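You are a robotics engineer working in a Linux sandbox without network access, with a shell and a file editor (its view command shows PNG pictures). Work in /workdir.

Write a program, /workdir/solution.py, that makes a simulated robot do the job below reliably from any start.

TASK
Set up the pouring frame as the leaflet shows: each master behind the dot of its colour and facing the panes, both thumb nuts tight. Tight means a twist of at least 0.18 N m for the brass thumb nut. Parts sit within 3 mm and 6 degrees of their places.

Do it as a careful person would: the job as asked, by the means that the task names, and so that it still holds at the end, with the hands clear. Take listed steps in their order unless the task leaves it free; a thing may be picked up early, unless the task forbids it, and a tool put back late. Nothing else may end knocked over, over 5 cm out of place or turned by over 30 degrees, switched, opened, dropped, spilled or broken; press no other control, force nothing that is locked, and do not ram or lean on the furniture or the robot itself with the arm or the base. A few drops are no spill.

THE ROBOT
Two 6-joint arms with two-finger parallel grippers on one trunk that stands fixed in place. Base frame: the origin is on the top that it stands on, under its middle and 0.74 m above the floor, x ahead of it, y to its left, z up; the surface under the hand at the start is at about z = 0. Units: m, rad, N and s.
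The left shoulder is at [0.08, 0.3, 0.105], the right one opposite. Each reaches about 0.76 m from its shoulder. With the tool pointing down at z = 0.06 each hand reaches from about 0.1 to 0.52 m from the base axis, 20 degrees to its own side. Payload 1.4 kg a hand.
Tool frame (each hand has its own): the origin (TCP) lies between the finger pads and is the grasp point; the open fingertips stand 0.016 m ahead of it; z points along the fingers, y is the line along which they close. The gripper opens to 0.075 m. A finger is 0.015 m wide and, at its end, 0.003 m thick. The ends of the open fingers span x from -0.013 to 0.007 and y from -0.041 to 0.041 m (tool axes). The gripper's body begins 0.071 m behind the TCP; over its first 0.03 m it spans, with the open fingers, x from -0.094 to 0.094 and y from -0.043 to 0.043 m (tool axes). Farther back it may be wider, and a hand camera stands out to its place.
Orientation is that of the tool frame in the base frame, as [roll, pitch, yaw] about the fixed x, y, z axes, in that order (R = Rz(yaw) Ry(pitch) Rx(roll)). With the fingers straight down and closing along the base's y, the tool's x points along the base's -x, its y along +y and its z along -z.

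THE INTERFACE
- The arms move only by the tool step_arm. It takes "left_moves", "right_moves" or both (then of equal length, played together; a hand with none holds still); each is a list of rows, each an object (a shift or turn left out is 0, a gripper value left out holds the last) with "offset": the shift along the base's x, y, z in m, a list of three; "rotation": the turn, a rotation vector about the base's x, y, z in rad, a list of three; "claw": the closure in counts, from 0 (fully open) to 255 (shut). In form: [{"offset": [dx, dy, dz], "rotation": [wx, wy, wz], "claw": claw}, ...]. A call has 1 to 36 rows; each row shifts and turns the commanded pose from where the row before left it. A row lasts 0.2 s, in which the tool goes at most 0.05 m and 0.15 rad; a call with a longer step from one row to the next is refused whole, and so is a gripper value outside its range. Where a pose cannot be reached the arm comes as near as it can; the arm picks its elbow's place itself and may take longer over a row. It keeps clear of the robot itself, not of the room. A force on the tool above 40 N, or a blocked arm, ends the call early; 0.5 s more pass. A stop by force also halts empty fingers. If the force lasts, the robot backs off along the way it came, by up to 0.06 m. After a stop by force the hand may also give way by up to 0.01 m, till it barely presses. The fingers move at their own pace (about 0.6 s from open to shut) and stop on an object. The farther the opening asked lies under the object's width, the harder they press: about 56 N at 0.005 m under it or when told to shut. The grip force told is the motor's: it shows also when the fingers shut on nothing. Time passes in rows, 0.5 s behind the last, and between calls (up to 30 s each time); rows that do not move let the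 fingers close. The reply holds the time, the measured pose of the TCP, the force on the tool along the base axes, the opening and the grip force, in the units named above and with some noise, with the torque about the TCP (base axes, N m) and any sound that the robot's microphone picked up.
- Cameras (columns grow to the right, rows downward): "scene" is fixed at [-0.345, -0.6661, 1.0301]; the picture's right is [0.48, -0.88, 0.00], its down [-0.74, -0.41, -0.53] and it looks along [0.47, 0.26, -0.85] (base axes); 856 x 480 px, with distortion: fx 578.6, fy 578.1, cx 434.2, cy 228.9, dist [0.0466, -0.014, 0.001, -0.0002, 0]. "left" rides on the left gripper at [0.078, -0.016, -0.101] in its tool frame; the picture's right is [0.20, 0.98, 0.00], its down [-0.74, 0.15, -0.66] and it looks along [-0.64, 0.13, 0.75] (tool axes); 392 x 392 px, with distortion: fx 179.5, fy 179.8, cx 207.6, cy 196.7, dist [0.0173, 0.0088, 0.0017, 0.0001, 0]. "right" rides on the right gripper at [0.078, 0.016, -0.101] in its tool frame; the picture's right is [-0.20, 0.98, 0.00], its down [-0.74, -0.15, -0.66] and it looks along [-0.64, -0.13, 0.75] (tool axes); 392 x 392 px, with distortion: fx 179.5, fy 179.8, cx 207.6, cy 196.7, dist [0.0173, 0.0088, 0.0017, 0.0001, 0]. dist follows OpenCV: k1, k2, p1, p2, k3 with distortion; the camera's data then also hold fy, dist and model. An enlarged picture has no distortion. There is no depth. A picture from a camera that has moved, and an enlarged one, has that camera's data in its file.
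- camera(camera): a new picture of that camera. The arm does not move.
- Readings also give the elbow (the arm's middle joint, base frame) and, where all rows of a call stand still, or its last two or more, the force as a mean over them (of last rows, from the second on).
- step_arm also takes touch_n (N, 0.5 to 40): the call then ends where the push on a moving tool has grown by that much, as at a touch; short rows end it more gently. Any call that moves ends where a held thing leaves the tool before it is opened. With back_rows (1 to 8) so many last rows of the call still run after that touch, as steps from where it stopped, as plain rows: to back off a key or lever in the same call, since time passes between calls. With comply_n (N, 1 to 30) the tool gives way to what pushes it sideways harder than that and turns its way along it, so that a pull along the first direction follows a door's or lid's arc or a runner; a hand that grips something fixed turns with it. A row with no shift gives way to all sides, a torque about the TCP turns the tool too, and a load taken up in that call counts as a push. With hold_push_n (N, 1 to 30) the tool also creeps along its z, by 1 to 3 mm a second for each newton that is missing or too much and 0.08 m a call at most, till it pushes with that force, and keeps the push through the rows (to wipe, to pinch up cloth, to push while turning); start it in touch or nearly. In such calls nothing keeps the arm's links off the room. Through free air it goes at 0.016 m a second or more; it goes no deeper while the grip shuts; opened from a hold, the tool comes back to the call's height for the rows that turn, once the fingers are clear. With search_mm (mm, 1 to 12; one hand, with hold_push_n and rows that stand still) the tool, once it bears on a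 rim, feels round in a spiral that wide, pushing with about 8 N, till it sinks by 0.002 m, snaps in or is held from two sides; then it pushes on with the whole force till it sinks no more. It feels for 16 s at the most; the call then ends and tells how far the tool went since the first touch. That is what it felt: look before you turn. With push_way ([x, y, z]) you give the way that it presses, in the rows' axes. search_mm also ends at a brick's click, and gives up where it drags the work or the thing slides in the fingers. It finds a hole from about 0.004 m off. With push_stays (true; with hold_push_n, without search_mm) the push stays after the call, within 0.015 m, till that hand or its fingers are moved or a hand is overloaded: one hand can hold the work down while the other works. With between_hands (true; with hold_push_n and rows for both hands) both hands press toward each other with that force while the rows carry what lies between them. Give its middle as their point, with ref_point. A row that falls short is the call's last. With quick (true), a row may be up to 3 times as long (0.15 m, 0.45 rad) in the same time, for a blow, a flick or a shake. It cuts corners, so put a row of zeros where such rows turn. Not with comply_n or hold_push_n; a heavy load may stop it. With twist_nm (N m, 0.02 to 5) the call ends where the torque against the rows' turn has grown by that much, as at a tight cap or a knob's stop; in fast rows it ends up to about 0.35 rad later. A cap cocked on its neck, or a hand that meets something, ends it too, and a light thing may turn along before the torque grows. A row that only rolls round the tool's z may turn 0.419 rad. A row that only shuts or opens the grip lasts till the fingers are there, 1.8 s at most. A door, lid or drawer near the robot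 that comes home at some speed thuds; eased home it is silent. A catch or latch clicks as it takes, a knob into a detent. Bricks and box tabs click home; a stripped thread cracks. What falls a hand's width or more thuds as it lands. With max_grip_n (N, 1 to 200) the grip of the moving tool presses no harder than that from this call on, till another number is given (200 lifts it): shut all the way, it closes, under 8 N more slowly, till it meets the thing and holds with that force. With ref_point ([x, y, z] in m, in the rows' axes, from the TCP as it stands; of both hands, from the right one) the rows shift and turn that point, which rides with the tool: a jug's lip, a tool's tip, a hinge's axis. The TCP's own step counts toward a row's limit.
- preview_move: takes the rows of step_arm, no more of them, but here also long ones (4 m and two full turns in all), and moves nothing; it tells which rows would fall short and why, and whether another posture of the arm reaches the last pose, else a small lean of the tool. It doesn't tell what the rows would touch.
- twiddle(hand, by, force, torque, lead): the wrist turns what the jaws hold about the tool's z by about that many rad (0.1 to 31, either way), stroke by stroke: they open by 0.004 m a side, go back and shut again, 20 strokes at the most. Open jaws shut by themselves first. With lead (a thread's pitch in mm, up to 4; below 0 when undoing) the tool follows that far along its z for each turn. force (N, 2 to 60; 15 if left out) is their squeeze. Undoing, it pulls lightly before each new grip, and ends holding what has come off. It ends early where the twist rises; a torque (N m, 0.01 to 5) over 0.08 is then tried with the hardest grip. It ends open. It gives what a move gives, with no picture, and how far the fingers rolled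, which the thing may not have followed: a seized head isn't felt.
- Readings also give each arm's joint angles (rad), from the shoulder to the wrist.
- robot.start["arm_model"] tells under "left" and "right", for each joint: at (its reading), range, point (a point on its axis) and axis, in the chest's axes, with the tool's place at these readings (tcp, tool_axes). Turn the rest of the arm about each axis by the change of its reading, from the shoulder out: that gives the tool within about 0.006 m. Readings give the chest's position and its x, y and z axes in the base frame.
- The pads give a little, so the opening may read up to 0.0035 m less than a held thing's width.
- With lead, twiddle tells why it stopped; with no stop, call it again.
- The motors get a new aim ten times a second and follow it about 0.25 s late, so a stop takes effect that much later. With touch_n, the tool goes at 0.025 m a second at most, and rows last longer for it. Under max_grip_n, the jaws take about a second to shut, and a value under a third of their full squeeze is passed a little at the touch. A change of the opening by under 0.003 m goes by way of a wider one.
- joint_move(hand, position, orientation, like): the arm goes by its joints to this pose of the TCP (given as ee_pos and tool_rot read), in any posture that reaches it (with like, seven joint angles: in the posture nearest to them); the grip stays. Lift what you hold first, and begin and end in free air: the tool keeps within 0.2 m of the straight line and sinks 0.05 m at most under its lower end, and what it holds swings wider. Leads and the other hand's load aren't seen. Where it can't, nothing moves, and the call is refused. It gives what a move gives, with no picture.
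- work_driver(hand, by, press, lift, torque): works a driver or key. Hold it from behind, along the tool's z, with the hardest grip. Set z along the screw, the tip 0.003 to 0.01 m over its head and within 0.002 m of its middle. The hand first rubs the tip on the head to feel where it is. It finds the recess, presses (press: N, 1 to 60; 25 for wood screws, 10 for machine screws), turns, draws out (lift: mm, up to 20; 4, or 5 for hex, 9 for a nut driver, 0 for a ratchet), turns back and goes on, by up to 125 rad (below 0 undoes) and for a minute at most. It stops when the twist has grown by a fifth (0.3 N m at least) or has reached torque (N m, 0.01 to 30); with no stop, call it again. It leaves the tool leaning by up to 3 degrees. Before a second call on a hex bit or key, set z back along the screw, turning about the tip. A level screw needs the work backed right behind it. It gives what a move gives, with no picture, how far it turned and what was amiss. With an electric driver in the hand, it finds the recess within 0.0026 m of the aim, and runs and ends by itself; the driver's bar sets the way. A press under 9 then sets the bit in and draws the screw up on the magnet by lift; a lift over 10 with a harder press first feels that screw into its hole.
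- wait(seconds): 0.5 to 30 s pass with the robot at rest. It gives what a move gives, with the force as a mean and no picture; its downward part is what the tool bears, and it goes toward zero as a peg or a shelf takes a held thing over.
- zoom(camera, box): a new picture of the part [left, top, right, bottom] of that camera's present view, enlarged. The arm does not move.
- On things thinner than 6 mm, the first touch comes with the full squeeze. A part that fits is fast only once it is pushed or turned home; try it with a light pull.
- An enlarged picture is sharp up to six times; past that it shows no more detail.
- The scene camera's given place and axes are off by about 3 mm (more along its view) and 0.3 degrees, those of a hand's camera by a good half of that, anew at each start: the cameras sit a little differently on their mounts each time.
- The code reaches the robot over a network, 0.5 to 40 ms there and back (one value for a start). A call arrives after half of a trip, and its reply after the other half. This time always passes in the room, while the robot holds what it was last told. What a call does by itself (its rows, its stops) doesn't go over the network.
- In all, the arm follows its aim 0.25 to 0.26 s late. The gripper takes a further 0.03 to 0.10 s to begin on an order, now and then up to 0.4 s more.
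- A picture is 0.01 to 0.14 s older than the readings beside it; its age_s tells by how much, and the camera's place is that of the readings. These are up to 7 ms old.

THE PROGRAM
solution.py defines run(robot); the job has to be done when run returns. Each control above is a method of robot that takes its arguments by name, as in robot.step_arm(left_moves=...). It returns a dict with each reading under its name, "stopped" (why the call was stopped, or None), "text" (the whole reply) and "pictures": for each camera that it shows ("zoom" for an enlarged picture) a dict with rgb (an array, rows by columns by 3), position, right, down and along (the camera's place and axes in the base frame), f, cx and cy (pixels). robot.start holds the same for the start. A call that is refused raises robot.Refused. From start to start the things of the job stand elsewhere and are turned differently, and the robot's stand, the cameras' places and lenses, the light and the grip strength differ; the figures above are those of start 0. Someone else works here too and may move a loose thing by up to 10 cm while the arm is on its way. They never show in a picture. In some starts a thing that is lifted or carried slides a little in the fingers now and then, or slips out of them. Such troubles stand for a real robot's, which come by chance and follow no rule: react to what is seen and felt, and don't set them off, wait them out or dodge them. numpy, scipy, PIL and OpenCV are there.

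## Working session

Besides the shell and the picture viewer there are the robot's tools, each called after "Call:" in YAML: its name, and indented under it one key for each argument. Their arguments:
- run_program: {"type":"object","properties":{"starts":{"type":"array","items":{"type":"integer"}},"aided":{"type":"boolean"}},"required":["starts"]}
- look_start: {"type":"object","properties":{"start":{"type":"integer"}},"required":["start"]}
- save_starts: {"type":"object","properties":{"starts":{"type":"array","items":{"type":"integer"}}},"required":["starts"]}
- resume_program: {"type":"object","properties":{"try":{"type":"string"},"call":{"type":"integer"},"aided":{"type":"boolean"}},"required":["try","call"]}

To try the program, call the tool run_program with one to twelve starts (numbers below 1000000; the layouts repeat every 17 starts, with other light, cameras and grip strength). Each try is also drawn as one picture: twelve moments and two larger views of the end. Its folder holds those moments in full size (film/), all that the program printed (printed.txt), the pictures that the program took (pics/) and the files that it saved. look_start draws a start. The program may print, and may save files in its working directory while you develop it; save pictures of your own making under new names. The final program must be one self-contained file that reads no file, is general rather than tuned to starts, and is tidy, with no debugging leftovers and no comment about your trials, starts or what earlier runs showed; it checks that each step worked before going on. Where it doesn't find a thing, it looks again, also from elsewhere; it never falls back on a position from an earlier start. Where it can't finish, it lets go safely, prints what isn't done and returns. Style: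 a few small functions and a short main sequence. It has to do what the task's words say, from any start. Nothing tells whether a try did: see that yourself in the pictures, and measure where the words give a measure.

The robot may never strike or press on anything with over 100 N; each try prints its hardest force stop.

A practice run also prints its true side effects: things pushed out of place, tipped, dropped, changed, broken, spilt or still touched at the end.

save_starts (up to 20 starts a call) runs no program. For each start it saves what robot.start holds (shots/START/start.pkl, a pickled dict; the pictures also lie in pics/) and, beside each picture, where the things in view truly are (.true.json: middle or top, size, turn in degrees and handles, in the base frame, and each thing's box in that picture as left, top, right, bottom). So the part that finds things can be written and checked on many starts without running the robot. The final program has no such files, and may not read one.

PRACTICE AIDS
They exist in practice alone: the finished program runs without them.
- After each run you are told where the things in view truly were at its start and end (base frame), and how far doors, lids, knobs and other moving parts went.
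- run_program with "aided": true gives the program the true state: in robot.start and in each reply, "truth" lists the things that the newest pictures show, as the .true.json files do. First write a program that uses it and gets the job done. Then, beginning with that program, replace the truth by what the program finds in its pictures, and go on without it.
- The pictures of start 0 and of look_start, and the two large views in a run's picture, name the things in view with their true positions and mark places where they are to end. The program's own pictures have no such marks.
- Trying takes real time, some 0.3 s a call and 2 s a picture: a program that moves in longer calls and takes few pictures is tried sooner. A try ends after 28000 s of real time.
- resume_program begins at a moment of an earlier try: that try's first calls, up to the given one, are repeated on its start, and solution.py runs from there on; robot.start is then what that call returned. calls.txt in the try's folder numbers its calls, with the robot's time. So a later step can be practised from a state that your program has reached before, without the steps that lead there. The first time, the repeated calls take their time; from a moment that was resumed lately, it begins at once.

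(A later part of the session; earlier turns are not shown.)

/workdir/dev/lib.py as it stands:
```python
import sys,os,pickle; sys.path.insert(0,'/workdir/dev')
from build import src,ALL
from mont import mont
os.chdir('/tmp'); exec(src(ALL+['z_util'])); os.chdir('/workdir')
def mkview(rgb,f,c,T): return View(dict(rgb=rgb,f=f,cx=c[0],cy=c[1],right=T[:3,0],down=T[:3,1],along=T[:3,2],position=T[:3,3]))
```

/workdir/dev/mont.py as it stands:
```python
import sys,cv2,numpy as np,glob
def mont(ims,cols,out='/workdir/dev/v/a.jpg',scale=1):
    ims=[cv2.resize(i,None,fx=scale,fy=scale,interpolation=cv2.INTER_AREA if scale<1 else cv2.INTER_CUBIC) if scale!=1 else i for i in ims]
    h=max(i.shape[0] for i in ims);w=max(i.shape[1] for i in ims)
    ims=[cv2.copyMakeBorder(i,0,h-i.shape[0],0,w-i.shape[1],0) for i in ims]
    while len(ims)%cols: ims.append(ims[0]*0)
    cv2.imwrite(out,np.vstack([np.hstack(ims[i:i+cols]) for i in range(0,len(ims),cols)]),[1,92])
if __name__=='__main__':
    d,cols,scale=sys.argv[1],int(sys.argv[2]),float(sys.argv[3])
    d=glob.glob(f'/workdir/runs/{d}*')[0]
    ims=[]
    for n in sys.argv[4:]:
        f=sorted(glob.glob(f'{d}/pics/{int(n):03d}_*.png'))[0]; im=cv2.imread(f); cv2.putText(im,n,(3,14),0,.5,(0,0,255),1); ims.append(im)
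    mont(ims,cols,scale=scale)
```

Call:
run_program:
  starts: [6,2,9,11]
  aided: true

```text
start 6: the program crashed; ended at 142 s after 84 calls; force stops 0; side effects: none; picture: runs/011_start6/film.png
truly, at the start (base frame, m): pouring frame middle [0.312, 0.089, 0.056], turned -87.0 degrees; brass sprue former middle [0.14, -0.232, 0.011], turned -148.0 degrees; silver signet master middle [0.333, -0.224, 0.026], turned -88.0 degrees; brass sprue former middle [0.395, 0.052, 0.011], turned 115.0 degrees; gold band master middle [0.329, -0.136, 0.025], turned -88.0 degrees; brass sprue former middle [0.207, -0.063, 0.011], turned -109.0 degrees; copper stone master middle [0.335, -0.268, 0.029], turned -88.0 degrees; brass sprue former middle [0.12, -0.137, 0.011], turned -31.0 degrees; teal heart master middle [0.331, -0.18, 0.025], turned -88.0 degrees; aluminium divider middle [0.279, 0.283, 0.044], turned 5.0 degrees; aluminium divider middle [0.334, 0.288, 0.044], turned 5.0 degrees; aluminium divider middle [0.388, 0.293, 0.044], turned 5.0 degrees; clear pane middle [0.428, -0.221, 0.04], turned -85.0 degrees; clear pane middle [0.469, -0.218, 0.04], turned -85.0 degrees; blue top plate middle [0.447, 0.07, 0.005], turned -90.0 degrees; brass thumb nut middle [0.269, -0.33, 0.008], turned -117.0 degrees
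truly, at the end (base frame, m): pouring frame middle [0.312, 0.089, 0.056], turned -87.0 degrees; brass sprue former middle [0.14, -0.232, 0.011], turned -148.0 degrees; silver signet master middle [0.333, -0.224, 0.026], turned -88.0 degrees; brass sprue former middle [0.31, 0.113, 0.02], turned 123.0 degrees; gold band master middle [0.329, -0.136, 0.025], turned -88.0 degrees; brass sprue former middle [0.207, -0.063, 0.011], turned -109.0 degrees; copper stone master middle [0.335, -0.268, 0.029], turned -88.0 degrees; brass sprue former middle [0.12, -0.137, 0.011], turned -31.0 degrees; teal heart master middle [0.331, -0.18, 0.025], turned -88.0 degrees; aluminium divider middle [0.279, 0.283, 0.044], turned 5.0 degrees; aluminium divider middle [0.334, 0.288, 0.044], turned 5.0 degrees; aluminium divider middle [0.388, 0.293, 0.044], turned 5.0 degrees; clear pane middle [0.428, -0.221, 0.04], turned -85.0 degrees; clear pane middle [0.469, -0.218, 0.04], turned -85.0 degrees; blue top plate middle [0.447, 0.07, 0.005], turned -90.0 degrees; brass thumb nut middle [0.269, -0.33, 0.008], turned -117.0 degrees
Traceback (most recent call last):
  File "solution.py", line 992, in run
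    pick(room, arm, part, grip); place(room, arm, seats.pop(j)); let_go(room, arm); parts.remove(part)
    ~~~~^^^^^^^^^^^^^^^^^^^^^^^
  File "solution.py", line 829, in pick
    travel(room, arm, room.clear_above(arm, part.pose @ tool, over + 0.025, opening))
    ~~~~~~^^^^^^^^^^^^^^^^^^^^^^^^^^^^^^^^^^^^^^^^^^^^^^^^^^^^^^^^^^^^^^^^^^^^^^^^^^^
  File "solution.py", line 787, in travel
    if np.abs(mover.q - q).max() > (0.01 if mover is arm else 0.15) and not mover.follow(room.route(mover, q)):
                                                                                         ~~~~~~~~~~^^^^^^^^^^
  File "solution.py", line 774, in route
    raise Trouble("no clear way for the %s arm" % arm.name)
<run_path>.Trouble: no clear way for the right arm

start 2: the program crashed; ended at 564 s after 483 calls; force stops 0; side effects: pf divider2 is still touched; picture: runs/011_start2/film.png
truly, at the start (base frame, m): pouring frame middle [0.339, 0.187, 0.056], turned -90.0 degrees; brass sprue former middle [0.109, 0.024, 0.011], turned -154.0 degrees; brass sprue former middle [0.259, 0.034, 0.011], turned 39.0 degrees; gold band master middle [0.316, -0.029, 0.025], turned -90.0 degrees; brass sprue former middle [0.314, 0.03, 0.011], turned 122.0 degrees; brass sprue former middle [0.078, -0.093, 0.011], turned -65.0 degrees; teal heart master middle [0.316, -0.073, 0.025], turned -90.0 degrees; aluminium divider middle [0.3, 0.391, 0.044], turned 4.0 degrees; aluminium divider middle [0.355, 0.395, 0.044], turned 4.0 degrees; aluminium divider middle [0.41, 0.399, 0.044], turned 4.0 degrees; clear pane middle [0.404, -0.101, 0.04], turned -72.0 degrees; clear pane middle [0.444, -0.088, 0.04], turned -72.0 degrees; blue top plate middle [0.46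, 0.182, 0.005], turned -90.0 degrees; brass thumb nut middle [0.386, -0.25, 0.008], turned -51.0 degrees; brass thumb nut middle [0.2, -0.166, 0.008], turned -74.0 degrees; divider board middle [0.355, 0.395, 0.008], turned -86.0 degrees
truly, at the end (base frame, m): pouring frame middle [0.339, 0.187, 0.056], turned -90.0 degrees; brass sprue former middle [0.339, 0.262, 0.02], turned 165.0 degrees; silver signet master middle [0.339, 0.262, 0.043], turned 90.0 degrees; brass sprue former middle [0.339, 0.212, 0.02], turned 105.0 degrees; gold band master middle [0.339, 0.212, 0.042], turned -90.0 degrees; brass sprue former middle [0.339, 0.162, 0.02], turned -45.0 degrees; copper stone master middle [0.339, 0.162, 0.046], turned -89.0 degrees; teal heart master middle [0.339, 0.112, 0.042], turned -90.0 degrees; aluminium divider middle [0.3, 0.391, 0.044], turned 4.0 degrees; aluminium divider middle [0.339, 0.137, 0.064], turned -93.0 degrees; aluminium divider middle [0.41, 0.399, 0.044], turned 4.0 degrees; clear pane middle [0.404, -0.101, 0.04], turned -72.0 degrees; clear pane middle [0.444, -0.088, 0.04], turned -72.0 degrees; blue top plate middle [0.46, 0.182, 0.005], turned -90.0 degrees; brass thumb nut middle [0.386, -0.25, 0.008], turned -51.0 degrees; master board middle [0.292, -0.095, 0.007], turned -90.0 degrees
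Traceback (most recent call last):
  File "solution.py", line 992, in run
    pick(room, arm, part, grip); place(room, arm, seats.pop(j)); let_go(room, arm); parts.remove(part)
                                 ~~~~~^^^^^^^^^^^^^^^^^^^^^^^^^
  File "solution.py", line 876, in place
    raise Trouble("it does not go in")
<run_path>.Trouble: it does not go in

start 9: the program crashed; ended at 600 s after 534 calls; force stops 0; side effects: pf divider2 is still touched; picture: runs/011_start9/film.png
truly, at the start (base frame, m): pouring frame middle [0.354, -0.017, 0.056], turned -87.0 degrees; brass sprue former middle [0.271, -0.129, 0.011], turned -107.0 degrees; silver signet master middle [0.247, -0.337, 0.026], turned -77.0 degrees; brass sprue former middle [0.454, -0.124, 0.011], turned 8.0 degrees; gold band master middle [0.228, -0.251, 0.025], turned -77.0 degrees; brass sprue former middle [0.383, -0.523, 0.011], turned -169.0 degrees; copper stone master middle [0.256, -0.38, 0.029], turned -77.0 degrees; brass sprue former middle [0.211, -0.07, 0.011], turned -159.0 degrees; teal heart master middle [0.237, -0.294, 0.025], turned -77.0 degrees; aluminium divider middle [0.149, 0.131, 0.044], turned -32.0 degrees; aluminium divider middle [0.195, 0.102, 0.044], turned -32.0 degrees; aluminium divider middle [0.242, 0.073, 0.044], turned -32.0 degrees; clear pane middle [0.391, -0.322, 0.04], turned -80.0 degrees; clear pane middle [0.432, -0.315, 0.04], turned -80.0 degrees; blue top plate middle [0.47, 0.038, 0.005], turned -95.0 degrees; brass thumb nut middle [0.196, -0.462, 0.008], turned -117.0 degrees
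truly, at the end (base frame, m): pouring frame middle [0.354, -0.017, 0.056], turned -87.0 degrees; gold band master middle [0.352, 0.008, 0.042], turned -87.0 degrees; copper stone master middle [0.355, -0.041, 0.046], turned -88.0 degrees; aluminium divider middle [0.149, 0.131, 0.044], turned -32.0 degrees; aluminium divider middle [0.353, -0.019, 0.064], turned -91.0 degrees; aluminium divider middle [0.356, -0.067, 0.046], turned -88.0 degrees; clear pane middle [0.391, -0.322, 0.04], turned -80.0 degrees; clear pane middle [0.432, -0.315, 0.04], turned -80.0 degrees; blue top plate middle [0.47, 0.038, 0.005], turned -95.0 degrees; brass thumb nut middle [0.196, -0.462, 0.008], turned -117.0 degrees; brass thumb nut middle [0.412, -0.467, 0.008], turned -92.0 degrees; divider board middle [0.195, 0.102, 0.008], turned -122.0 degrees; pouring frame leaflet middle [0.634, -0.077, 0.133], turned -90.0 degrees; brass strainer middle [0.19, -0.645, 0.024], turned -90.0 degrees; valve spring middle [0.19, -0.693, 0.026], turned -90.0 degrees; pane board middle [0.412, -0.319, 0.008], turned -80.0 degrees
Traceback (most recent call last):
  File "solution.py", line 992, in run
    pick(room, arm, part, grip); place(room, arm, seats.pop(j)); let_go(room, arm); parts.remove(part)
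                                 ~~~~~^^^^^^^^^^^^^^^^^^^^^^^^^
  File "solution.py", line 876, in place
    raise Trouble("it does not go in")
<run_path>.Trouble: it does not go in

start 11: the program crashed; ended at 400 s after 322 calls; force stops 0; side effects: none; picture: runs/011_start11/film.png
truly, at the start (base frame, m): pouring frame middle [0.346, 0.172, 0.056], turned -85.0 degrees; brass sprue former middle [0.492, -0.081, 0.011], turned -37.0 degrees; silver signet master middle [0.31, -0.09, 0.026], turned -86.0 degrees; brass sprue former middle [0.254, 0.218, 0.011], turned 93.0 degrees; gold band master middle [0.303, -0.002, 0.025], turned -86.0 degrees; brass sprue former middle [0.264, 0.137, 0.011], turned -39.0 degrees; copper stone master middle [0.314, -0.134, 0.029], turned -86.0 degrees; brass sprue former middle [0.189, -0.026, 0.011], turned -39.0 degrees; teal heart master middle [0.307, -0.046, 0.025], turned -86.0 degrees; aluminium divider middle [0.287, 0.388, 0.044], turned 7.0 degrees; aluminium divider middle [0.342, 0.395, 0.044], turned 7.0 degrees; clear pane middle [0.397, -0.107, 0.04], turned -92.0 degrees; clear pane middle [0.439, -0.109, 0.04], turned -92.0 degrees; blue top plate middle [0.455, 0.197, 0.005], turned -93.0 degrees; brass thumb nut middle [0.268, -0.215, 0.008], turned 146.0 degrees; brass thumb nut middle [0.331, -0.257, 0.008], turned 57.0 degrees
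truly, at the end (base frame, m): pouring frame middle [0.346, 0.172, 0.056], turned -85.0 degrees; brass sprue former middle [0.348, 0.147, 0.02], turned -100.0 degrees; silver signet master middle [0.339, 0.248, 0.043], turned -84.0 degrees; brass sprue former middle [0.353, 0.097, 0.02], turned -55.0 degrees; gold band master middle [0.344, 0.195, 0.042], turned -85.0 degrees; brass sprue former middle [0.339, 0.247, 0.02], turned 19.0 degrees; brass sprue former middle [0.344, 0.196, 0.02], turned 96.0 degrees; aluminium divider middle [0.232, 0.382, 0.044], turned 7.0 degrees; aluminium divider middle [0.287, 0.388, 0.044], turned 7.0 degrees; aluminium divider middle [0.342, 0.395, 0.044], turned 7.0 degrees; clear pane middle [0.397, -0.107, 0.04], turned -92.0 degrees; clear pane middle [0.439, -0.109, 0.04], turned -92.0 degrees; blue top plate middle [0.455, 0.197, 0.005], turned -93.0 degrees; brass thumb nut middle [0.268, -0.215, 0.008], turned 146.0 degrees; brass thumb nut middle [0.331, -0.257, 0.008], turned 57.0 degrees; master board middle [0.285, -0.07, 0.007], turned -86.0 degrees
Traceback (most recent call last):
  File "solution.py", line 992, in run
    pick(room, arm, part, grip); place(room, arm, seats.pop(j)); let_go(room, arm); parts.remove(part)
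    ~~~~^^^^^^^^^^^^^^^^^^^^^^^
  File "solution.py", line 829, in pick
    travel(room, arm, room.clear_above(arm, part.pose @ tool, over + 0.025, opening))
    ~~~~~~^^^^^^^^^^^^^^^^^^^^^^^^^^^^^^^^^^^^^^^^^^^^^^^^^^^^^^^^^^^^^^^^^^^^^^^^^^^
  File "solution.py", line 788, in travel
    raise Trouble("the %s arm was stopped on its way" % mover.name)
<run_path>.Trouble: the left arm was stopped on its way
```

```bash
cd /workdir/runs; sed -n 1,75p 011_start2/log.txt | cut -c1-170; echo ...; grep -n "==" 011_start2/log.txt; tail -5 011_start11/log.txt | cut -c1-900
```

```text
mount 0.9866071428571429
mount 0.9398148148148148
{'former': 4, 'silver': 1, 'gold': 1, 'copper': 1, 'teal': 1, 'divider': 3, 'pane': 2, 'plate': 1, 'nut': 2}
   #1 left FRAME met 0.95 [-1.43  2.75 -1.64 -9.55 -2.94 -0.33] sd [0.25 0.15 0.69]
   #2 left FRAME met 0.77 [-0.79 -0.68 -0.04  2.7  -6.39  3.23] sd [0.42 0.34 0.48]
   #3 left FRAME met 0.91 [-0.27 -0.15 -0.14 -0.1  -0.11  1.29] sd [0.32 0.21 0.35]
   #4 left FRAME met 0.86 [-0.14 -0.6  -0.03  2.1   0.25  0.39] sd [0.09 0.24 0.33]
   #5 left FRAME met 0.97 [ 0.37  0.17 -0.11 -0.39  2.57  1.07] sd [0.12 0.11 0.3 ]
   #6 right FRAME met 0.92 [-0.85 -1.51  0.62  3.19 -1.45 -3.97] sd [0.17 0.36 0.37]
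   #7 right FRAME met 0.91 [-0.13  0.19  0.19 -0.09 -0.59  1.86] sd [0.16 0.35 0.44]
   #8 right FRAME met 0.89 [-0.08  0.37 -0.04  0.13 -1.02  0.03] sd [0.21 0.34 0.25]
   #9 right FRAME met 0.89 [ 0.1   0.32  0.22 -2.38  1.6   0.27] sd [0.3  0.24 0.4 ]
   #10 right FRAME met 0.91 [ 0.05  0.03 -0.25  1.86 -1.2  -0.03] sd [0.16 0.19 0.38]
== former [0.26 0.03 0.  ] 1 left lean 0 w 16 t 51.5
  set_jaws 30.0 -> 30.3 f=0
   #11 left FORMER met 0.96 [ 0.03 -0.1  -0.2  -0.22  0.31  0.24] sd [0.33 0.22 0.78]
  settle True t=103 miss [ 0.02  0.01 -0.08  0.43  0.01  0.41]
   #12 left FORMER met 0.98 [-0.04 -0.15  0.12 -0.14 -0.37  0.06] sd [0.34 0.23 0.71]
  settle True t=104 miss [-0.   -0.17  0.16 -0.68  0.26  0.24]
  settle True t=105 miss [ 0.1  -0.06  0.04 -0.12 -0.59 -0.42]
  set_jaws 0.0 -> 14.8 f=57
   #13 left FORMER met 0.93 [-0.08 -0.04  0.    0.04 -0.11  0.42] sd [0.43 0.3  0.79]
   #14 left FRAME met 0.92 [-0.09  0.03  0.1   0.98  0.25  1.  ] sd [0.1  0.11 0.15]
   #15 left FORMER met 0.88 [-0.13 -0.12  0.   -0.04 -0.01 -0.15] sd [0.36 0.27 0.61]
  settle True t=119 miss [ 0.18  0.32  0.18 -0.71  0.52 -0.68]
   #16 left FRAME met 0.93 [-0.02  0.11  0.04 -0.02  0.36  1.34] sd [0.09 0.1  0.13]
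   #17 left FORMER met 0.92 [-0.16 -0.23 -0.    0.08 -0.06 -0.01] sd [0.35 0.27 0.6 ]
  settle True t=124 miss [ 0.17 -0.01 -0.    0.09 -0.3  -0.55]
    push lag [0.33 0.17 0.14] F [0.0, 0.8, -0.3] load on frame [ 0.36 25.09  9.59]
    push lag [ 0.35 -0.2   2.9 ] F [1.1, 0.6, 3.4] load on frame [ 0.41 24.68  7.9 ]
  set_jaws 24.8 -> 24.8 f=0
    push lag [-1.73  0.17 -4.17] F [-0.4, 0.2, -0.7] load on frame None
   #18 left FRAME met 0.93 [ 0.03  0.19 -0.04 -0.46 -0.49  0.96] sd [0.09 0.1  0.14]
   #19 left FORMER met 0.95 [ 0.16  0.08 -0.55  0.06 -0.01 -0.06] sd [0.46 0.33 0.56]
  seat [   0.15   -0.22 -165.55   -0.06   25.      8.94]
  frame truth [0.339, 0.187, 0.056] -90.0
  truth brass sprue former [-230. -163.   11.] -154.0 0 [0.0, 0.022]
  truth brass sprue former [ 0. 25. 20.] 105.0 0 [0.009, 0.031]
  truth brass sprue former [ -25. -157.   11.] 122.0 0 [0.0, 0.022]
  truth brass sprue former [-261. -280.   11.] -65.0 0 [0.0, 0.022]
== former [0.11 0.02 0.  ] 0 left lean 15 w 16 t 128.3
  set_jaws 30.0 -> 29.9 f=0
   #20 left FORMER met 1.00 [-0.12  0.16 -0.13 -1.52 -0.96  0.65] sd [0.2  0.18 0.82]
  settle True t=141 miss [ 0.07  0.15  0.06 -0.16  0.16  0.03]
   #21 left FORMER met 0.94 [-0.14 -0.05 -0.13  0.19  0.13  0.02] sd [0.22 0.18 0.8 ]
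  settle True t=142 miss [-0.07  0.05  0.    0.39 -0.48  0.02]
  settle True t=144 miss [ 0.05 -0.18  0.01 -0.39 -0.1   0.31]
  set_jaws 0.0 -> 14.6 f=57
   #22 left FORMER met 0.94 [-0.09 -0.12  0.01  0.57  0.14  0.61] sd [0.27 0.27 0.86]
   #23 left FRAME met 0.96 [ 0.35  0.28  0.16 -1.08  2.36  0.81] sd [0.2  0.16 0.51]
   #24 left FORMER met 0.93 [-0.12 -0.17  0.02  0.05 -0.04  0.01] sd [0.27 0.26 0.68]
  settle True t=158 miss [ 0.02 -0.03 -0.07  0.17  0.08 -1.51]
   #25 left FRAME met 0.70 [-0.31  0.18 -0.13 -0.45 -0.89  0.59] sd [0.24 0.15 0.36]
   #26 left FORMER met 0.92 [ 0.   -0.12  0.    0.04 -0.    0.04] sd [0.48 0.32 0.76]
  settle True t=162 miss [ 0.01 -0.1   0.09  1.62 -1.58 -0.1 ]
    push lag [ 0.55 -0.48  3.85] F [0.8, 1.0, 0.9] load on frame [ 0.53 74.5  13.74]
    push lag [ 0.96 -0.64  3.77] F [1.3, -1.1, 3.6] load on frame [ 0.95 74.37  8.76]
    push lag [ 0.86 -0.54  3.87] F [0.7, -1.4, 1.3] load on frame [ 0.85 74.47  8.86]
  set_jaws 24.6 -> 24.4 f=0
    push lag [-0.18 -0.17 -2.62] F [-0.6, 0.6, -0.6] load on frame None
   #27 left FRAME met 0.78 [-0.08  0.2  -0.28 -1.04 -0.75 -0.06] sd [0.23 0.15 0.27]
   #28 left FORMER met 0.99 [ 0.19 -0.21  0.13 -0.01  0.46  0.22] sd [0.33 0.29 0.6 ]
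  seat [  -0.06   -0.32 -104.87    0.45   74.89    9.22]
  frame truth [0.339, 0.187, 0.056] -90.0
  truth brass sprue former [ 0. 75. 20.] 165.0 0 [0.009, 0.031]
  truth brass sprue former [ 0. 25. 20.] 105.0 0 [0.009, 0.031]
  truth brass sprue former [ -25. -157.   11.] 122.0 0 [0.0, 0.022]
  truth brass sprue former [-261. -280.   11.] -65.0 0 [0.0, 0.022]
== former [0.31 0.03 0.  ] 0 left lean 15 w 16 t 168.2
  set_jaws 30.0 -> 29.5 f=0
   #29 left FORMER met 0.99 [-0.07 -0.14 -0.21 -0.07  0.02 -0.3 ] sd [0.23 0.15 1.01]
  settle True t=178 miss [ 0.29 -0.15 -0.1  -0.75  0.3  -0.07]
   #30 left FORMER met 0.90 [ 0.21  0.1  -0.05  1.21  0.22 -0.23] sd [0.27 0.16 0.79]
  settle True t=181 miss [ 0.11  0.03  0.16  0.22  0.01 -0.6 ]
  settle True t=182 miss [-0.04  0.08 -0.23 -0.64 -0.28 -0.2 ]
...
14:== former [0.26 0.03 0.  ] 1 left lean 0 w 16 t 51.5
41:== former [0.11 0.02 0.  ] 0 left lean 15 w 16 t 128.3
69:== former [0.31 0.03 0.  ] 0 left lean 15 w 16 t 168.2
98:== former [ 0.08 -0.09  0.  ] 0 left lean 30 w 16 t 213.9
126:== silver [ 0.32 -0.12  0.01] 0 left lean 30 w 11 t 250.0
153:== gold [ 0.31 -0.03  0.  ] 0 left lean 8 w 9 t 302.8
180:== copper [ 0.32 -0.16  0.01] 0 right lean 30 w 10 t 89.7
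206:== teal [ 0.32 -0.07  0.  ] 0 left lean 23 w 6 t 363.9
233:== divider [0.36 0.39 0.  ] 2 left lean 15 w 24 t 466.1
right_ee_pos: [-0.0192, -0.5321, 0.1989]
right_tool_rot: [-3.14, 0.44, 1.246]
right_force: [-0.4, -1.2, 0.5]
right_torque: [0.02, 0.0, 0.0]
right_
```

```bash
cd /workdir/runs; awk '/== divider/{f=1} f' 011_start2/log.txt | head -48| cut -c1-170
```

```text
== divider [0.36 0.39 0.  ] 2 left lean 15 w 24 t 466.1
  set_jaws 38.0 -> 37.8 f=0
   #91 left DIVIDER_BOARD met 0.96 [-0.09 -0.3   0.3  -0.14  0.12  0.11] sd [0.18 0.1  0.37]
   #92 left DIVIDER met 0.92 [ 0.11  0.66  1.62 -1.1  -0.18  0.71] sd [0.54 0.11 0.46]
  settle True t=478 miss [ 0.11 -0.01 -0.24  0.09  0.23 -0.82]
   #93 left DIVIDER_BOARD met 0.96 [-0.01 -0.11  0.46 -0.38  0.44  0.08] sd [0.19 0.11 0.4 ]
   #94 left DIVIDER met 0.81 [-0.03 -0.43  2.05 -0.1  -0.19  0.51] sd [0.53 0.09 0.39]
  settle True t=481 miss [-0.04  0.19 -0.13 -0.28  0.79 -0.38]
  settle True t=483 miss [-0.3  -0.1  -0.31 -0.29  0.31 -0.47]
  set_jaws 0.0 -> 23.0 f=57
   #95 left DIVIDER met 0.68 [-0.74 -0.   -0.3   0.73 -0.91 -0.96] sd [0.28 0.11 0.4 ]
   #96 left FRAME met 0.98 [ 0.13  0.03 -0.12  0.48 -0.92  1.97] sd [0.1  0.19 0.43]
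   #97 left DIVIDER met 0.67 [-0.01  0.13  0.02 -0.94 -0.3   0.41] sd [0.25 0.09 0.35]
  settle True t=497 miss [ 0.03  0.15  0.12  0.07 -0.34  0.46]
   #98 left FRAME met 1.00 [ 0.19  0.   -0.11  0.29 -0.28  1.03] sd [0.06 0.15 0.2 ]
   #99 left DIVIDER met 0.73 [ 0.17 -0.33 -0.03 -0.25  0.03  0.49] sd [0.26 0.1  0.35]
  settle True t=500 miss [-0.13  0.15 -0.09  0.25  0.39  0.29]
    push lag [-0.76  0.19  4.3 ] F [1.7, -0.2, 5.6] load on frame [ -0.61 -49.7   14.58]
    push lag [-0.66  1.23  8.41] F [0.8, 0.4, 8.3] load on frame [ -0.16 -49.01  14.01]
    push lag [-1.46  0.94  8.9 ] F [0.0, 0.7, 5.6] load on frame [ -0.59 -49.48  13.92]
    push lag [-1.26  0.54  8.99] F [0.3, 0.4, 6.6] load on frame [ -0.44 -49.59  13.92]
    push lag [-0.96  0.44  9.08] F [0.3, -0.1, 5.0] load on frame [ -0.07 -49.61  14.03]
    push lag [ 0.66  0.33 -1.64] F [-0.9, 0.4, -0.3] load on frame [  0.9  -49.11  24.39]
   #100 left FRAME met 0.99 [0.15 0.06 0.03 0.23 0.17 0.82] sd [0.06 0.15 0.21]
   #101 left DIVIDER met 0.84 [ 0.16 -0.08  0.01 -0.26  0.05  0.29] sd [0.25 0.1  0.36]
  settle True t=514 miss [ 0.1  -0.    0.11 -0.55 -0.26 -0.03]
   #102 left FRAME met 0.99 [0.14 0.03 0.09 0.52 0.51 0.55] sd [0.06 0.15 0.21]
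   #103 left DIVIDER met 0.86 [ 0.09 -0.13  0.04 -0.2   0.02  0.29] sd [0.26 0.1  0.35]
  settle True t=516 miss [ 0.23 -0.   -0.02 -0.25  0.61 -0.12]
    push lag [0.23 0.99 5.54] F [0.6, -1.5, 5.0] load on frame [ -0.05 -48.9   15.39]
    push lag [-0.77  0.42  8.83] F [0.2, -0.2, 5.8] load on frame [ -0.57 -49.81  15.2 ]
    push lag [-1.27  0.43  9.12] F [0.7, -0.7, 5.2] load on frame [ -0.72 -50.05  15.32]
    push lag [-0.87  0.23  8.91] F [0.5, 0.0, 6.7] load on frame [ -0.53 -50.26  15.21]
    push lag [-0.27  1.03  8.92] F [-0.2, 1.0, 5.5] load on frame [  0.1  -49.09  15.12]
    push lag [-1.65  0.23 -1.92] F [-1.8, 1.6, -2.1] load on frame [ -1.8  -49.57  24.07]
   #104 left FRAME met 1.00 [ 0.12  0.08 -0.23 -0.25 -0.85  0.83] sd [0.06 0.14 0.2 ]
   #105 left DIVIDER met 0.88 [ 0.08 -0.04  0.03 -0.16  0.05  0.19] sd [0.25 0.1  0.36]
  settle True t=532 miss [ 0.14 -0.02 -0.04 -0.36 -0.33 -0.28]
   #106 left FRAME met 1.00 [ 0.07  0.02 -0.22 -0.14 -1.06  0.66] sd [0.06 0.14 0.2 ]
   #107 left DIVIDER met 0.88 [-0.   -0.05  0.03 -0.04 -0.02  0.08] sd [0.25 0.1  0.35]
  settle True t=535 miss [ 0.18 -0.02  0.02 -0.28  0.22 -0.58]
    push lag [ 0.4  -0.39  7.44] F [0.4, 0.3, 5.5] load on frame [  0.95 -50.72  16.86]
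    push lag [-0.11 -0.27  9.  ] F [0.5, 0.2, 4.5] load on frame [  0.93 -50.92  16.88]
    push lag [ 0.09 -0.37  8.78] F [0.9, 0.2, 4.8] load on frame [  1.35 -50.79  16.7 ]
    push lag [ 0.59 -0.37  9.16] F [0.5, 0.0, 5.5] load on frame [  2.01 -50.66  16.92]
    push lag [-0.18  0.14  0.32] F [-1.2, 0.8, -0.6] load on frame [  0.61 -49.58  26.37]
   #108 left FRAME met 1.00 [0.18 0.04 0.12 0.2  0.41 0.6 ] sd [0.06 0.15 0.21]
   #109 left DIVIDER met 0.91 [ 0.03  0.17  0.04 -0.19  0.03 -0.02] sd [0.24 0.1  0.35]
```

```bash
cd /workdir; cat > dev/mm.py <<'E'
import sys,cv2,glob
from mont import mont
d=glob.glob(f'/workdir/runs/{sys.argv[1]}')[0]; ims=[]
for n in sys.argv[4:]:
    im=cv2.imread(f'{d}/m{int(n):03d}.jpg'); cv2.putText(im,n,(3,14),0,.5,(0,0,255),1); ims.append(im)
mont(ims,int(sys.argv[2]),scale=float(sys.argv[3]))
E
python3 dev/mm.py 011_start2 3 1.3 92 94 95 99 98 109; grep -A3 STOP runs/011_start11/log.txt | cut -c1-600; grep -i "stop" runs/011_start11/calls.txt | tail -3 | cut -c1-600; tail -2 runs/011_start11/calls.txt | cut -c1-400
```

```text
  STOP time_s: 399.8
left_ee_pos: [0.2874, -0.1155, 0.185]
left_tool_rot: [-2.96, 0.368, -3.014]
left_force: [0.9, -3.1, 1.3]
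321 394.3 s step_arm
322 399.8 s step_arm
```

View /workdir/dev/v/a.jpg

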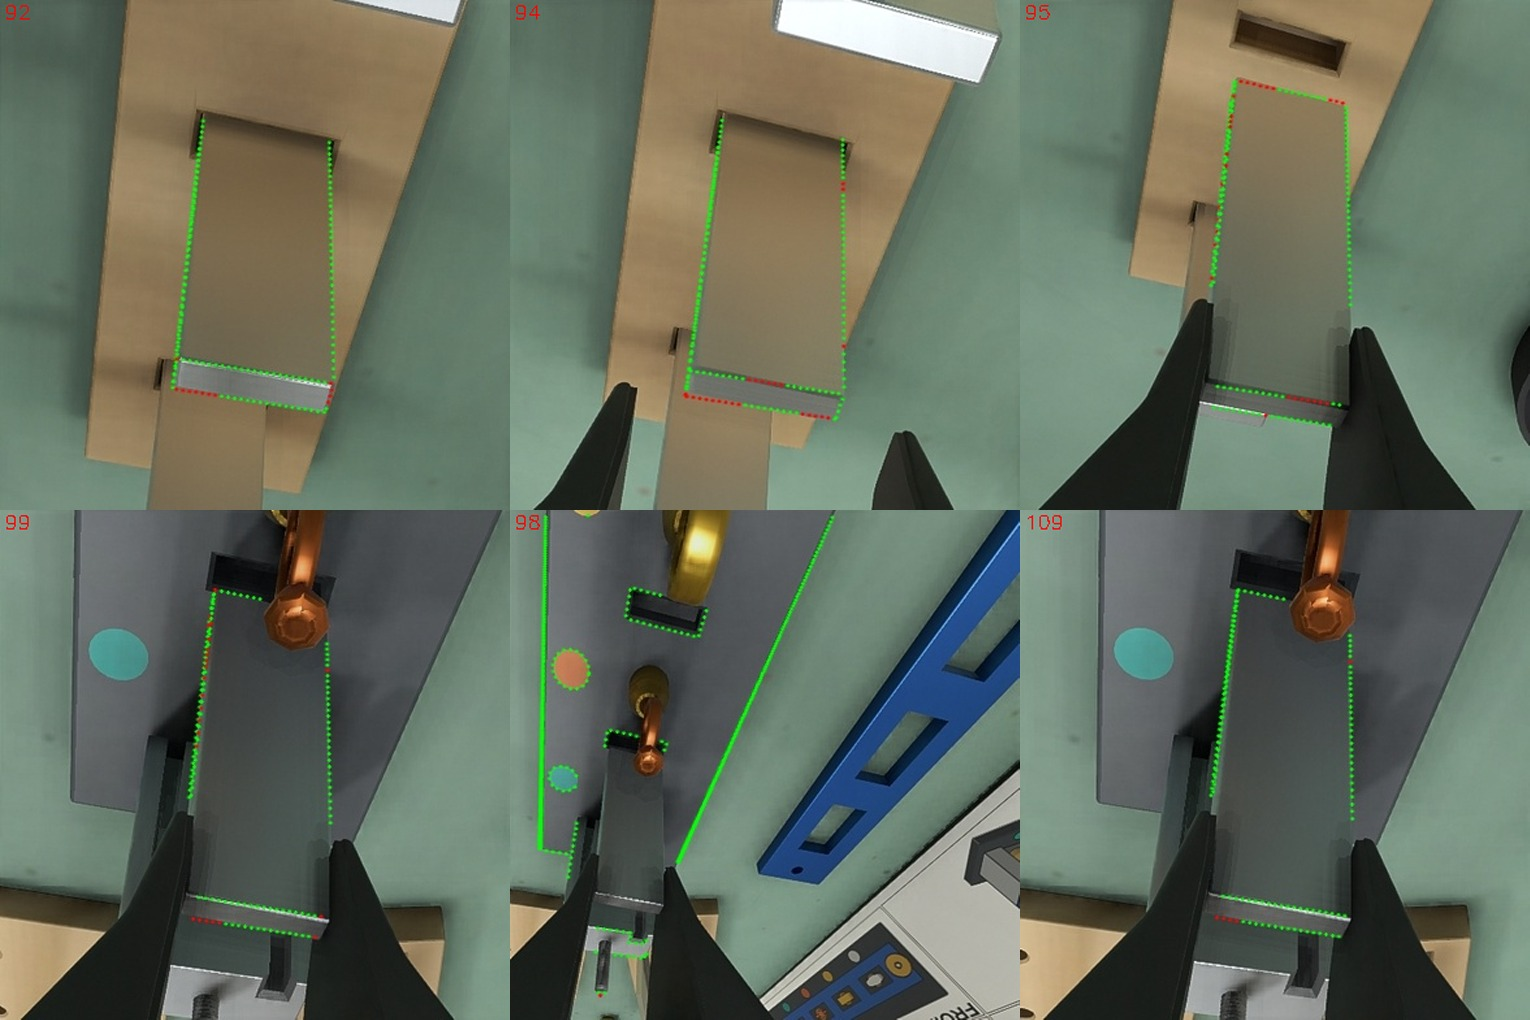

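```bash
cd /workdir; sed -i 's/self.reply\[.text.\]\[:600\]/self.reply["stopped"], [k for k in self.reply if "reach" in k], self.reply["text"][-300:]/' dev/y_aid.py; tail -22 runs/011_start11/log.txt | cut -c1-300; ls runs/011_start2/pics | tail -60 | grep png | tr '\n' ' '; df -h /workdir | tail -1; cat dev/shp.py dev/s4.py
```

```text
   #67 left FRAME met 0.98 [-0.23 -0.07 -0.04  0.22 -0.61  0.47] sd [0.12 0.17 0.23]
   #68 left gold met 0.77 [ 1.12  0.87 -0.16  0.41 -1.02  0.76] sd [0.2  0.65 0.54]
  seat [ 1.12  0.87 -0.16  0.41 23.98 21.76]
  frame truth [0.346, 0.172, 0.056] -85.0
  truth gold band master [ 0.01 23.09 42.  ] -85.0 3 [0.021, 0.062]
== copper [ 0.31 -0.13  0.  ] 0 left lean 23 w 22 t 392.4
  set_jaws 36.0 -> 36.0 f=0
  STOP time_s: 399.8
left_ee_pos: [0.2874, -0.1155, 0.185]
left_tool_rot: [-2.96, 0.368, -3.014]
left_force: [0.9, -3.1, 1.3]
left_torque: [-0.03, 0.0, 0.04]
left_gripper_width: 0.036
left_gripper_force: 0.1
left_joint angles: [1.082, 0.728, 0.0, 0.579, 1.524, 1.841, 1.134]
left_elbow: [0.1526, 0.1282, 0.3032]
left hand out of reach, approached as far as the arm can: row 23 (row 23: joint 4 at its end (1 is at the shoulder); short by 0.009 m and 0.017 rad)
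right_ee_pos: [-0.0192, -0.5321, 0.1989]
right_tool_rot: [-3.14, 0.44, 1.246]
right_force: [-0.4, -1.2, 0.5]
right_torque: [0.02, 0.0, 0.0]
right_
409_zoom.png 410_zoom.png 417_zoom.png 418_zoom.png 431_zoom.png 432_zoom.png 433_zoom.png 434_zoom.png 435_zoom.png 438_zoom.png 439_zoom.png 444_zoom.png 445_zoom.png 455_zoom.png 458_zoom.png 459_zoom.png 465_zoom.png 466_zoom.png 476_zoom.png 477_zoom.png 480_zoom.png 481_zoom.png 491_zoom.png 492_zoom.png 497_zoom.png 498_zoom.png 507_zoom.png 508_zoom.png 512_zoom.png 513_zoom.png /dev/vda        252G  2.0G   80G   3% /
exec(open('/workdir/dev/lib.py').read())
def data(name):
    out=[]
    saved,tr=pickle.load(open('runs/010_start8/views.pkl','rb'))
    for t,k,rgb,f,c,T,F1,F2 in saved:
        if name in t['name']:
            v=mkview(rgb,f,c,T); v.screens=[(FINGER,inv(T)@F,MM) for F in (F1,F2)]; out.append((v,t,'h'))
    for s in (8,11,13,2):
        for t,r in pickle.load(open(f'runs/009_start{s}/log.pkl','rb'))[1:]:
            if name in t['name']: out.append((View(r['pictures']['zoom']),t,'s'))
    return out
def segdist(v,shape,C,pts,nrm):
    eye=inv(C)[:3,3]; E=np.vstack([shape.lines]+[s.seen_edges(eye) for s in shape.solids])
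    a,b=v.pixels(act(C,E[:,:3])),v.pixels(act(C,E[:,3:])); d=b-a; L=norm(d,axis=1)+1e-9; n=d[:,::-1]*[1,-1]/L[:,None]
    t=np.clip(((pts[:,None]-a)*d).sum(-1)/L**2,0,1); D=pts[:,None]-a-t[...,None]*d
    k=(norm(D,axis=2)+20*(1-abs(nrm@n.T))).argmin(1); i=np.arange(len(pts))
    return (D[i,k]*nrm).sum(1)
def fitshape(build,par,items,crop=90,reach0=10*MM,minmet=.55,show=12,cols=6,scale=1.5,fixed=()):
    shape=build(**par); V=[]
    for v,G,kind in items:
        E=inv(v.T)@G; D=spread((.4,.4,1.5),(4,4,2) if kind=='s' else (3,3,1))
        C=slide_into_place(v,shape,[E],reach0); C,_,met=fit_edges([v],shape,C,E,D,(6,5,4,4,4))
        if met>minmet*.6: V.append([v,C,E,np.sqrt(np.diag(D))])
    keys=[k for k in par if k not in fixed]; p0=np.array([par[k] for k in keys],float); p=p0.copy()
    mk=lambda p:build(**{**par,**dict(zip(keys,p))})
    for reach in (5,4,3,3,2.5,2):
        shape=mk(p); obs=[]
        for e in V:
            e[1],_,met=fit_edges([e[0]],shape,e[1],e[2],np.diag(e[3]**2),(reach,)); pts,uv,n=e[0].samples(shape,e[1],3); a,s=e[0].nearest_edges(uv,n,reach); ok=s>.01
            if met>minmet or reach>3: obs.append((e,(uv+a[:,None]*n)[ok],n[ok],pts[ok],np.clip(s[ok]/.03,0,1)))
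        Js=[];rs=[]; shapes=[mk(p+.05*np.eye(len(p))[i]) for i in range(len(p))]
        H=np.eye(len(p))/1.5**2; g=-(p-p0)/1.5**2
        for (v,C,E,sg),m,n,pts,w in obs:
            r=segdist(v,shape,C,m,n); J=np.clip(np.array([(segdist(v,s,C,m,n)-r)/.05 for s in shapes]).T,-8,8)
            K=np.array([((v.pixels(act(C,pts))-v.pixels(act(nudge(C,1e-5*e),pts)))*n).sum(1)/1e-5 for e in np.eye(6)]).T
            W=w/(1+(r/(.25*reach))**2)*.5; A=K.T@(K*W[:,None])+np.diag(1/sg**2); B=J.T@(K*W[:,None])
            H+=J.T@(J*W[:,None])-B@inv(A)@B.T; g+=-J.T@(W*r)+B@inv(A)@(K.T@(W*r)+offset(E,C)/sg**2)
        p=p+np.linalg.solve(H,g)
    shape=mk(p); print({k:(round(float(x),2),round(float(s),2)) for k,x,s in zip(keys,p,np.sqrt(np.diag(inv(H))))},len(obs))
    ims=[];mets=[]
    for v,C,E,sg in V:
        C,_,met=fit_edges([v],shape,C,E,np.diag(sg**2),(3,2)); mets.append(round(float(met),2))
        if met>minmet and len(ims)<show:
            im=overlay(v,shape,C,scale)
            if crop: u=(v.pixels(act(C,shape.middle))*scale).astype(int); c=int(crop*scale); im=np.pad(im,((c,c),(c,c),(0,0)))[u[1]:u[1]+2*c,u[0]:u[0]+2*c]
            ims.append(im)
    print(mets); return ims
def side(outl,x): return np.c_[np.broadcast_to(x,len(outl)),outl]*MM
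def circle(r,z,n=24): a=np.arange(n)*2*np.pi/n; return np.c_[r*np.sin(a),z+r*np.cos(a)]
src_=open('/workdir/dev/s3.py').read().split('\n')
exec('\n'.join(l for l in src_ if not l.startswith(('ims','mont','I=[(v,onb(t,-24','D=','for i','I=['))))
D=data('aluminium divider'); I=[(v,onb(t,0,0,0),k) for v,t,k in D if k=='h']; S=[d for d in D if d[2]=='s']
for i in range(0,len(S),3): v,t,k=sorted(S[i:i+3],key=lambda d:d[1]['centre'][0])[1]; I.append((v,onb(t,0,0,0),k))
ims=fitshape(dboard,dict(hx=84.8,hy=27.5,h=16,sx=3.9,sy=12.9,t=2.8,w=11.8,top=84),I,0,show=8,minmet=.35,scale=1)[4:]
mont(ims,3,scale=.75)
```

```bash
cd /workdir; python3 dev/mont.py 011_start2 2 2.2 410 418 431 513; ls runs/011_start2/pics/4{10,18,31}*
```

```text
runs/011_start2/pics/410_zoom.json
runs/011_start2/pics/410_zoom.png
runs/011_start2/pics/418_zoom.json
runs/011_start2/pics/418_zoom.png
runs/011_start2/pics/431_zoom.json
runs/011_start2/pics/431_zoom.png
```

View /workdir/dev/v/a.jpg

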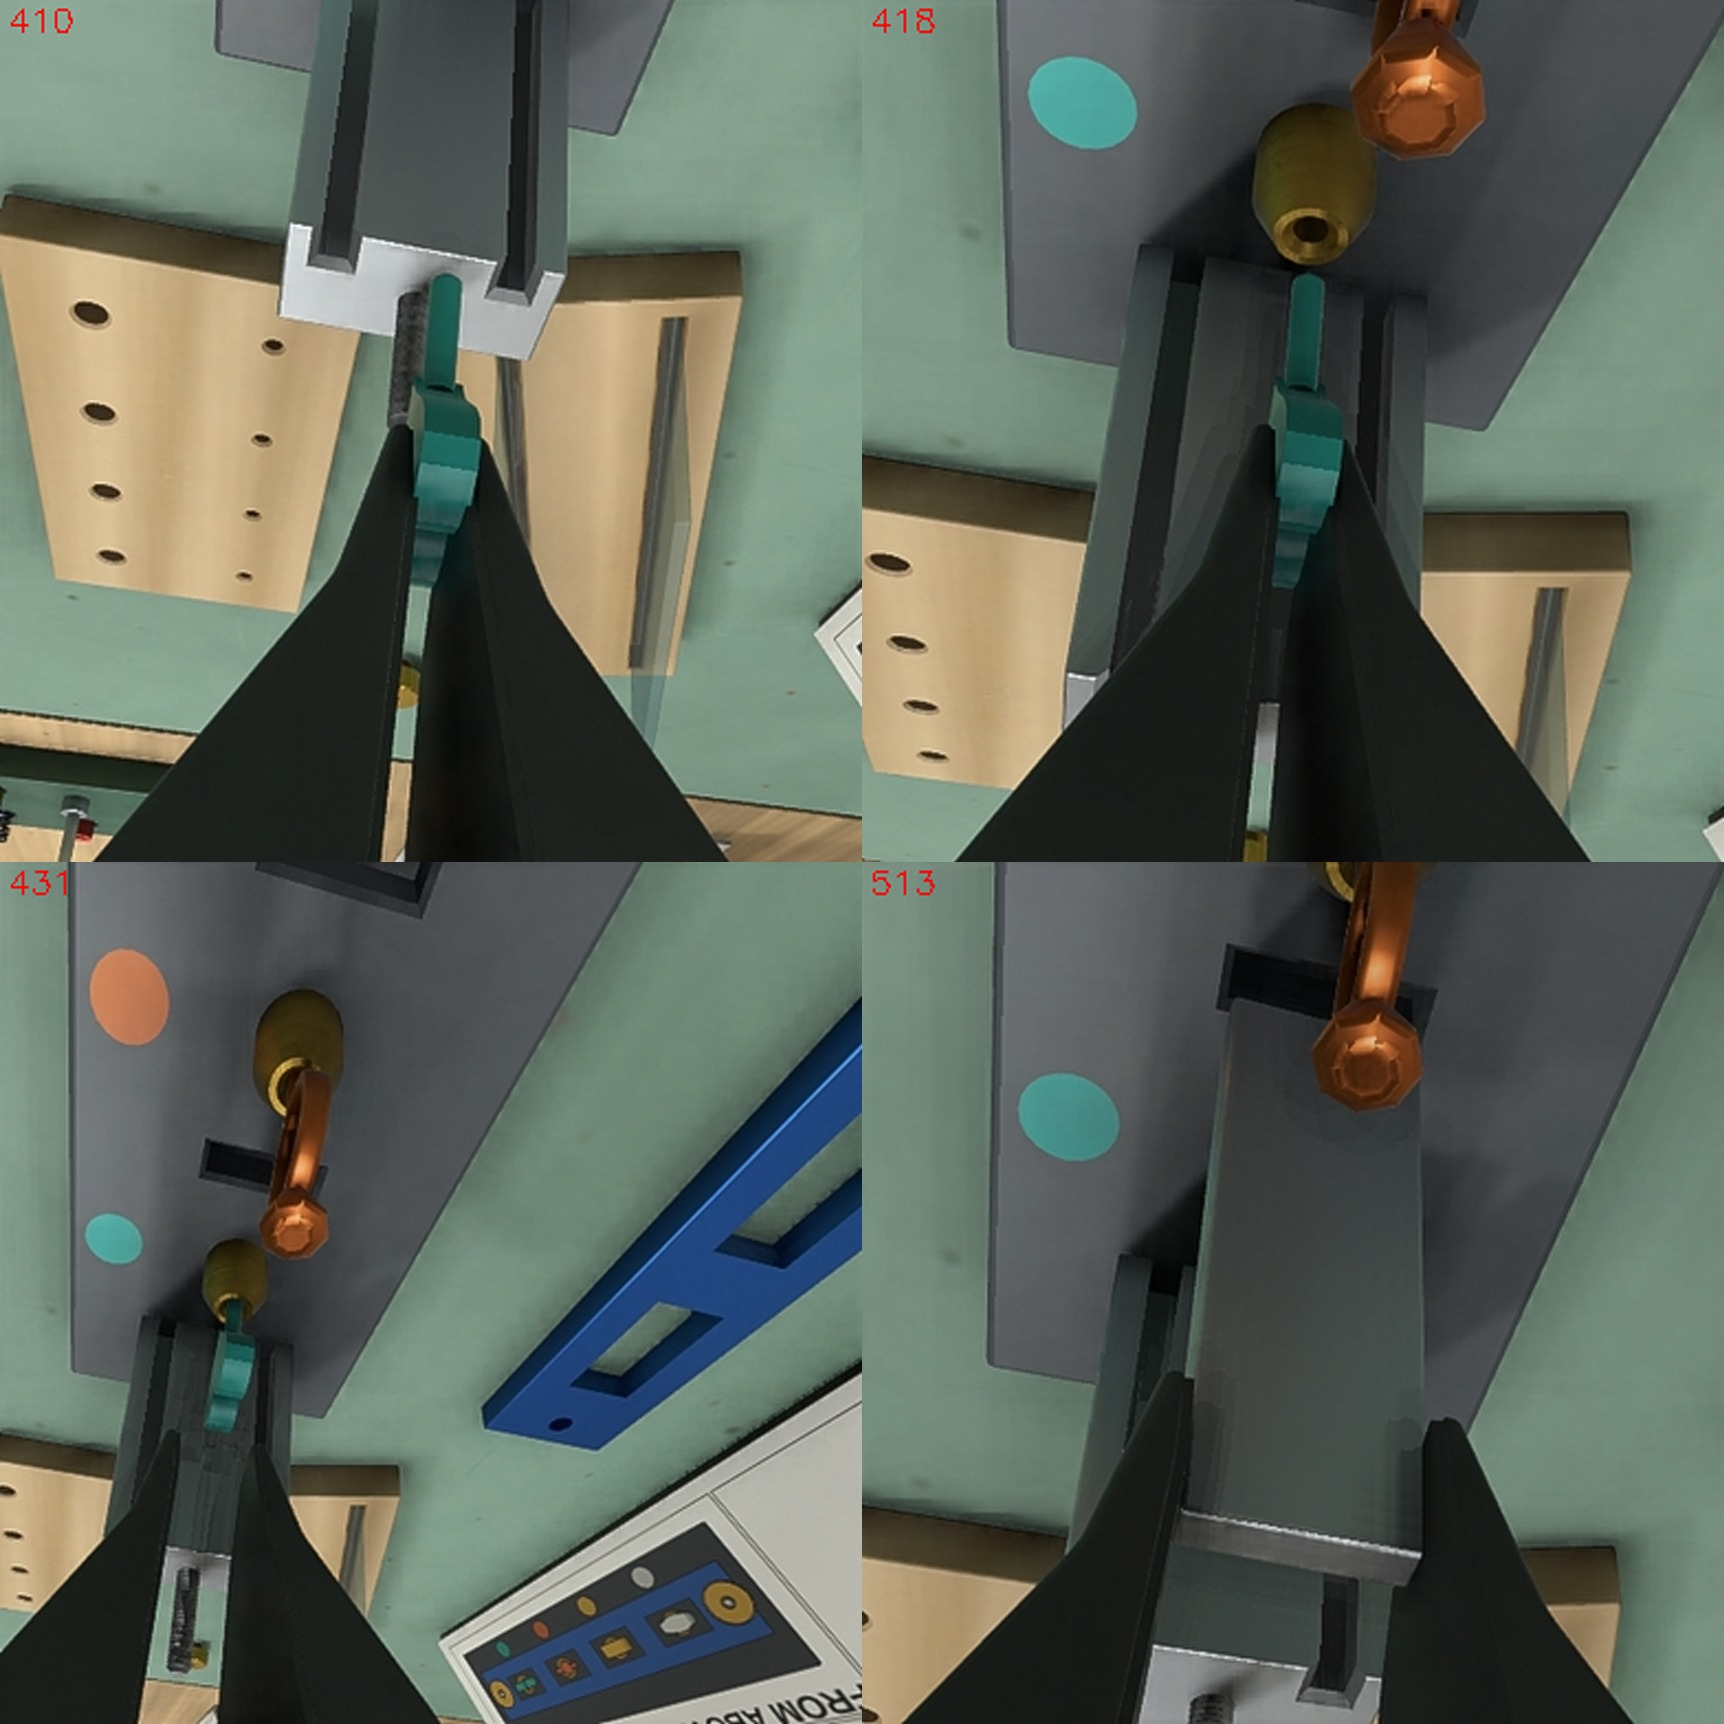

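```bash
cd /workdir; python3 - <<'E'
import sys; sys.path.insert(0,'dev')
from mont import mont; import cv2
ims=[cv2.imread(f'shots/{s}/pics/000_scene.png') for s in range(17)]
for s,i in enumerate(ims): cv2.putText(i,str(s),(5,40),0,1.4,(0,0,255),3)
mont(ims[:16],4,scale=.55)
E
```

```text
(no output)
```

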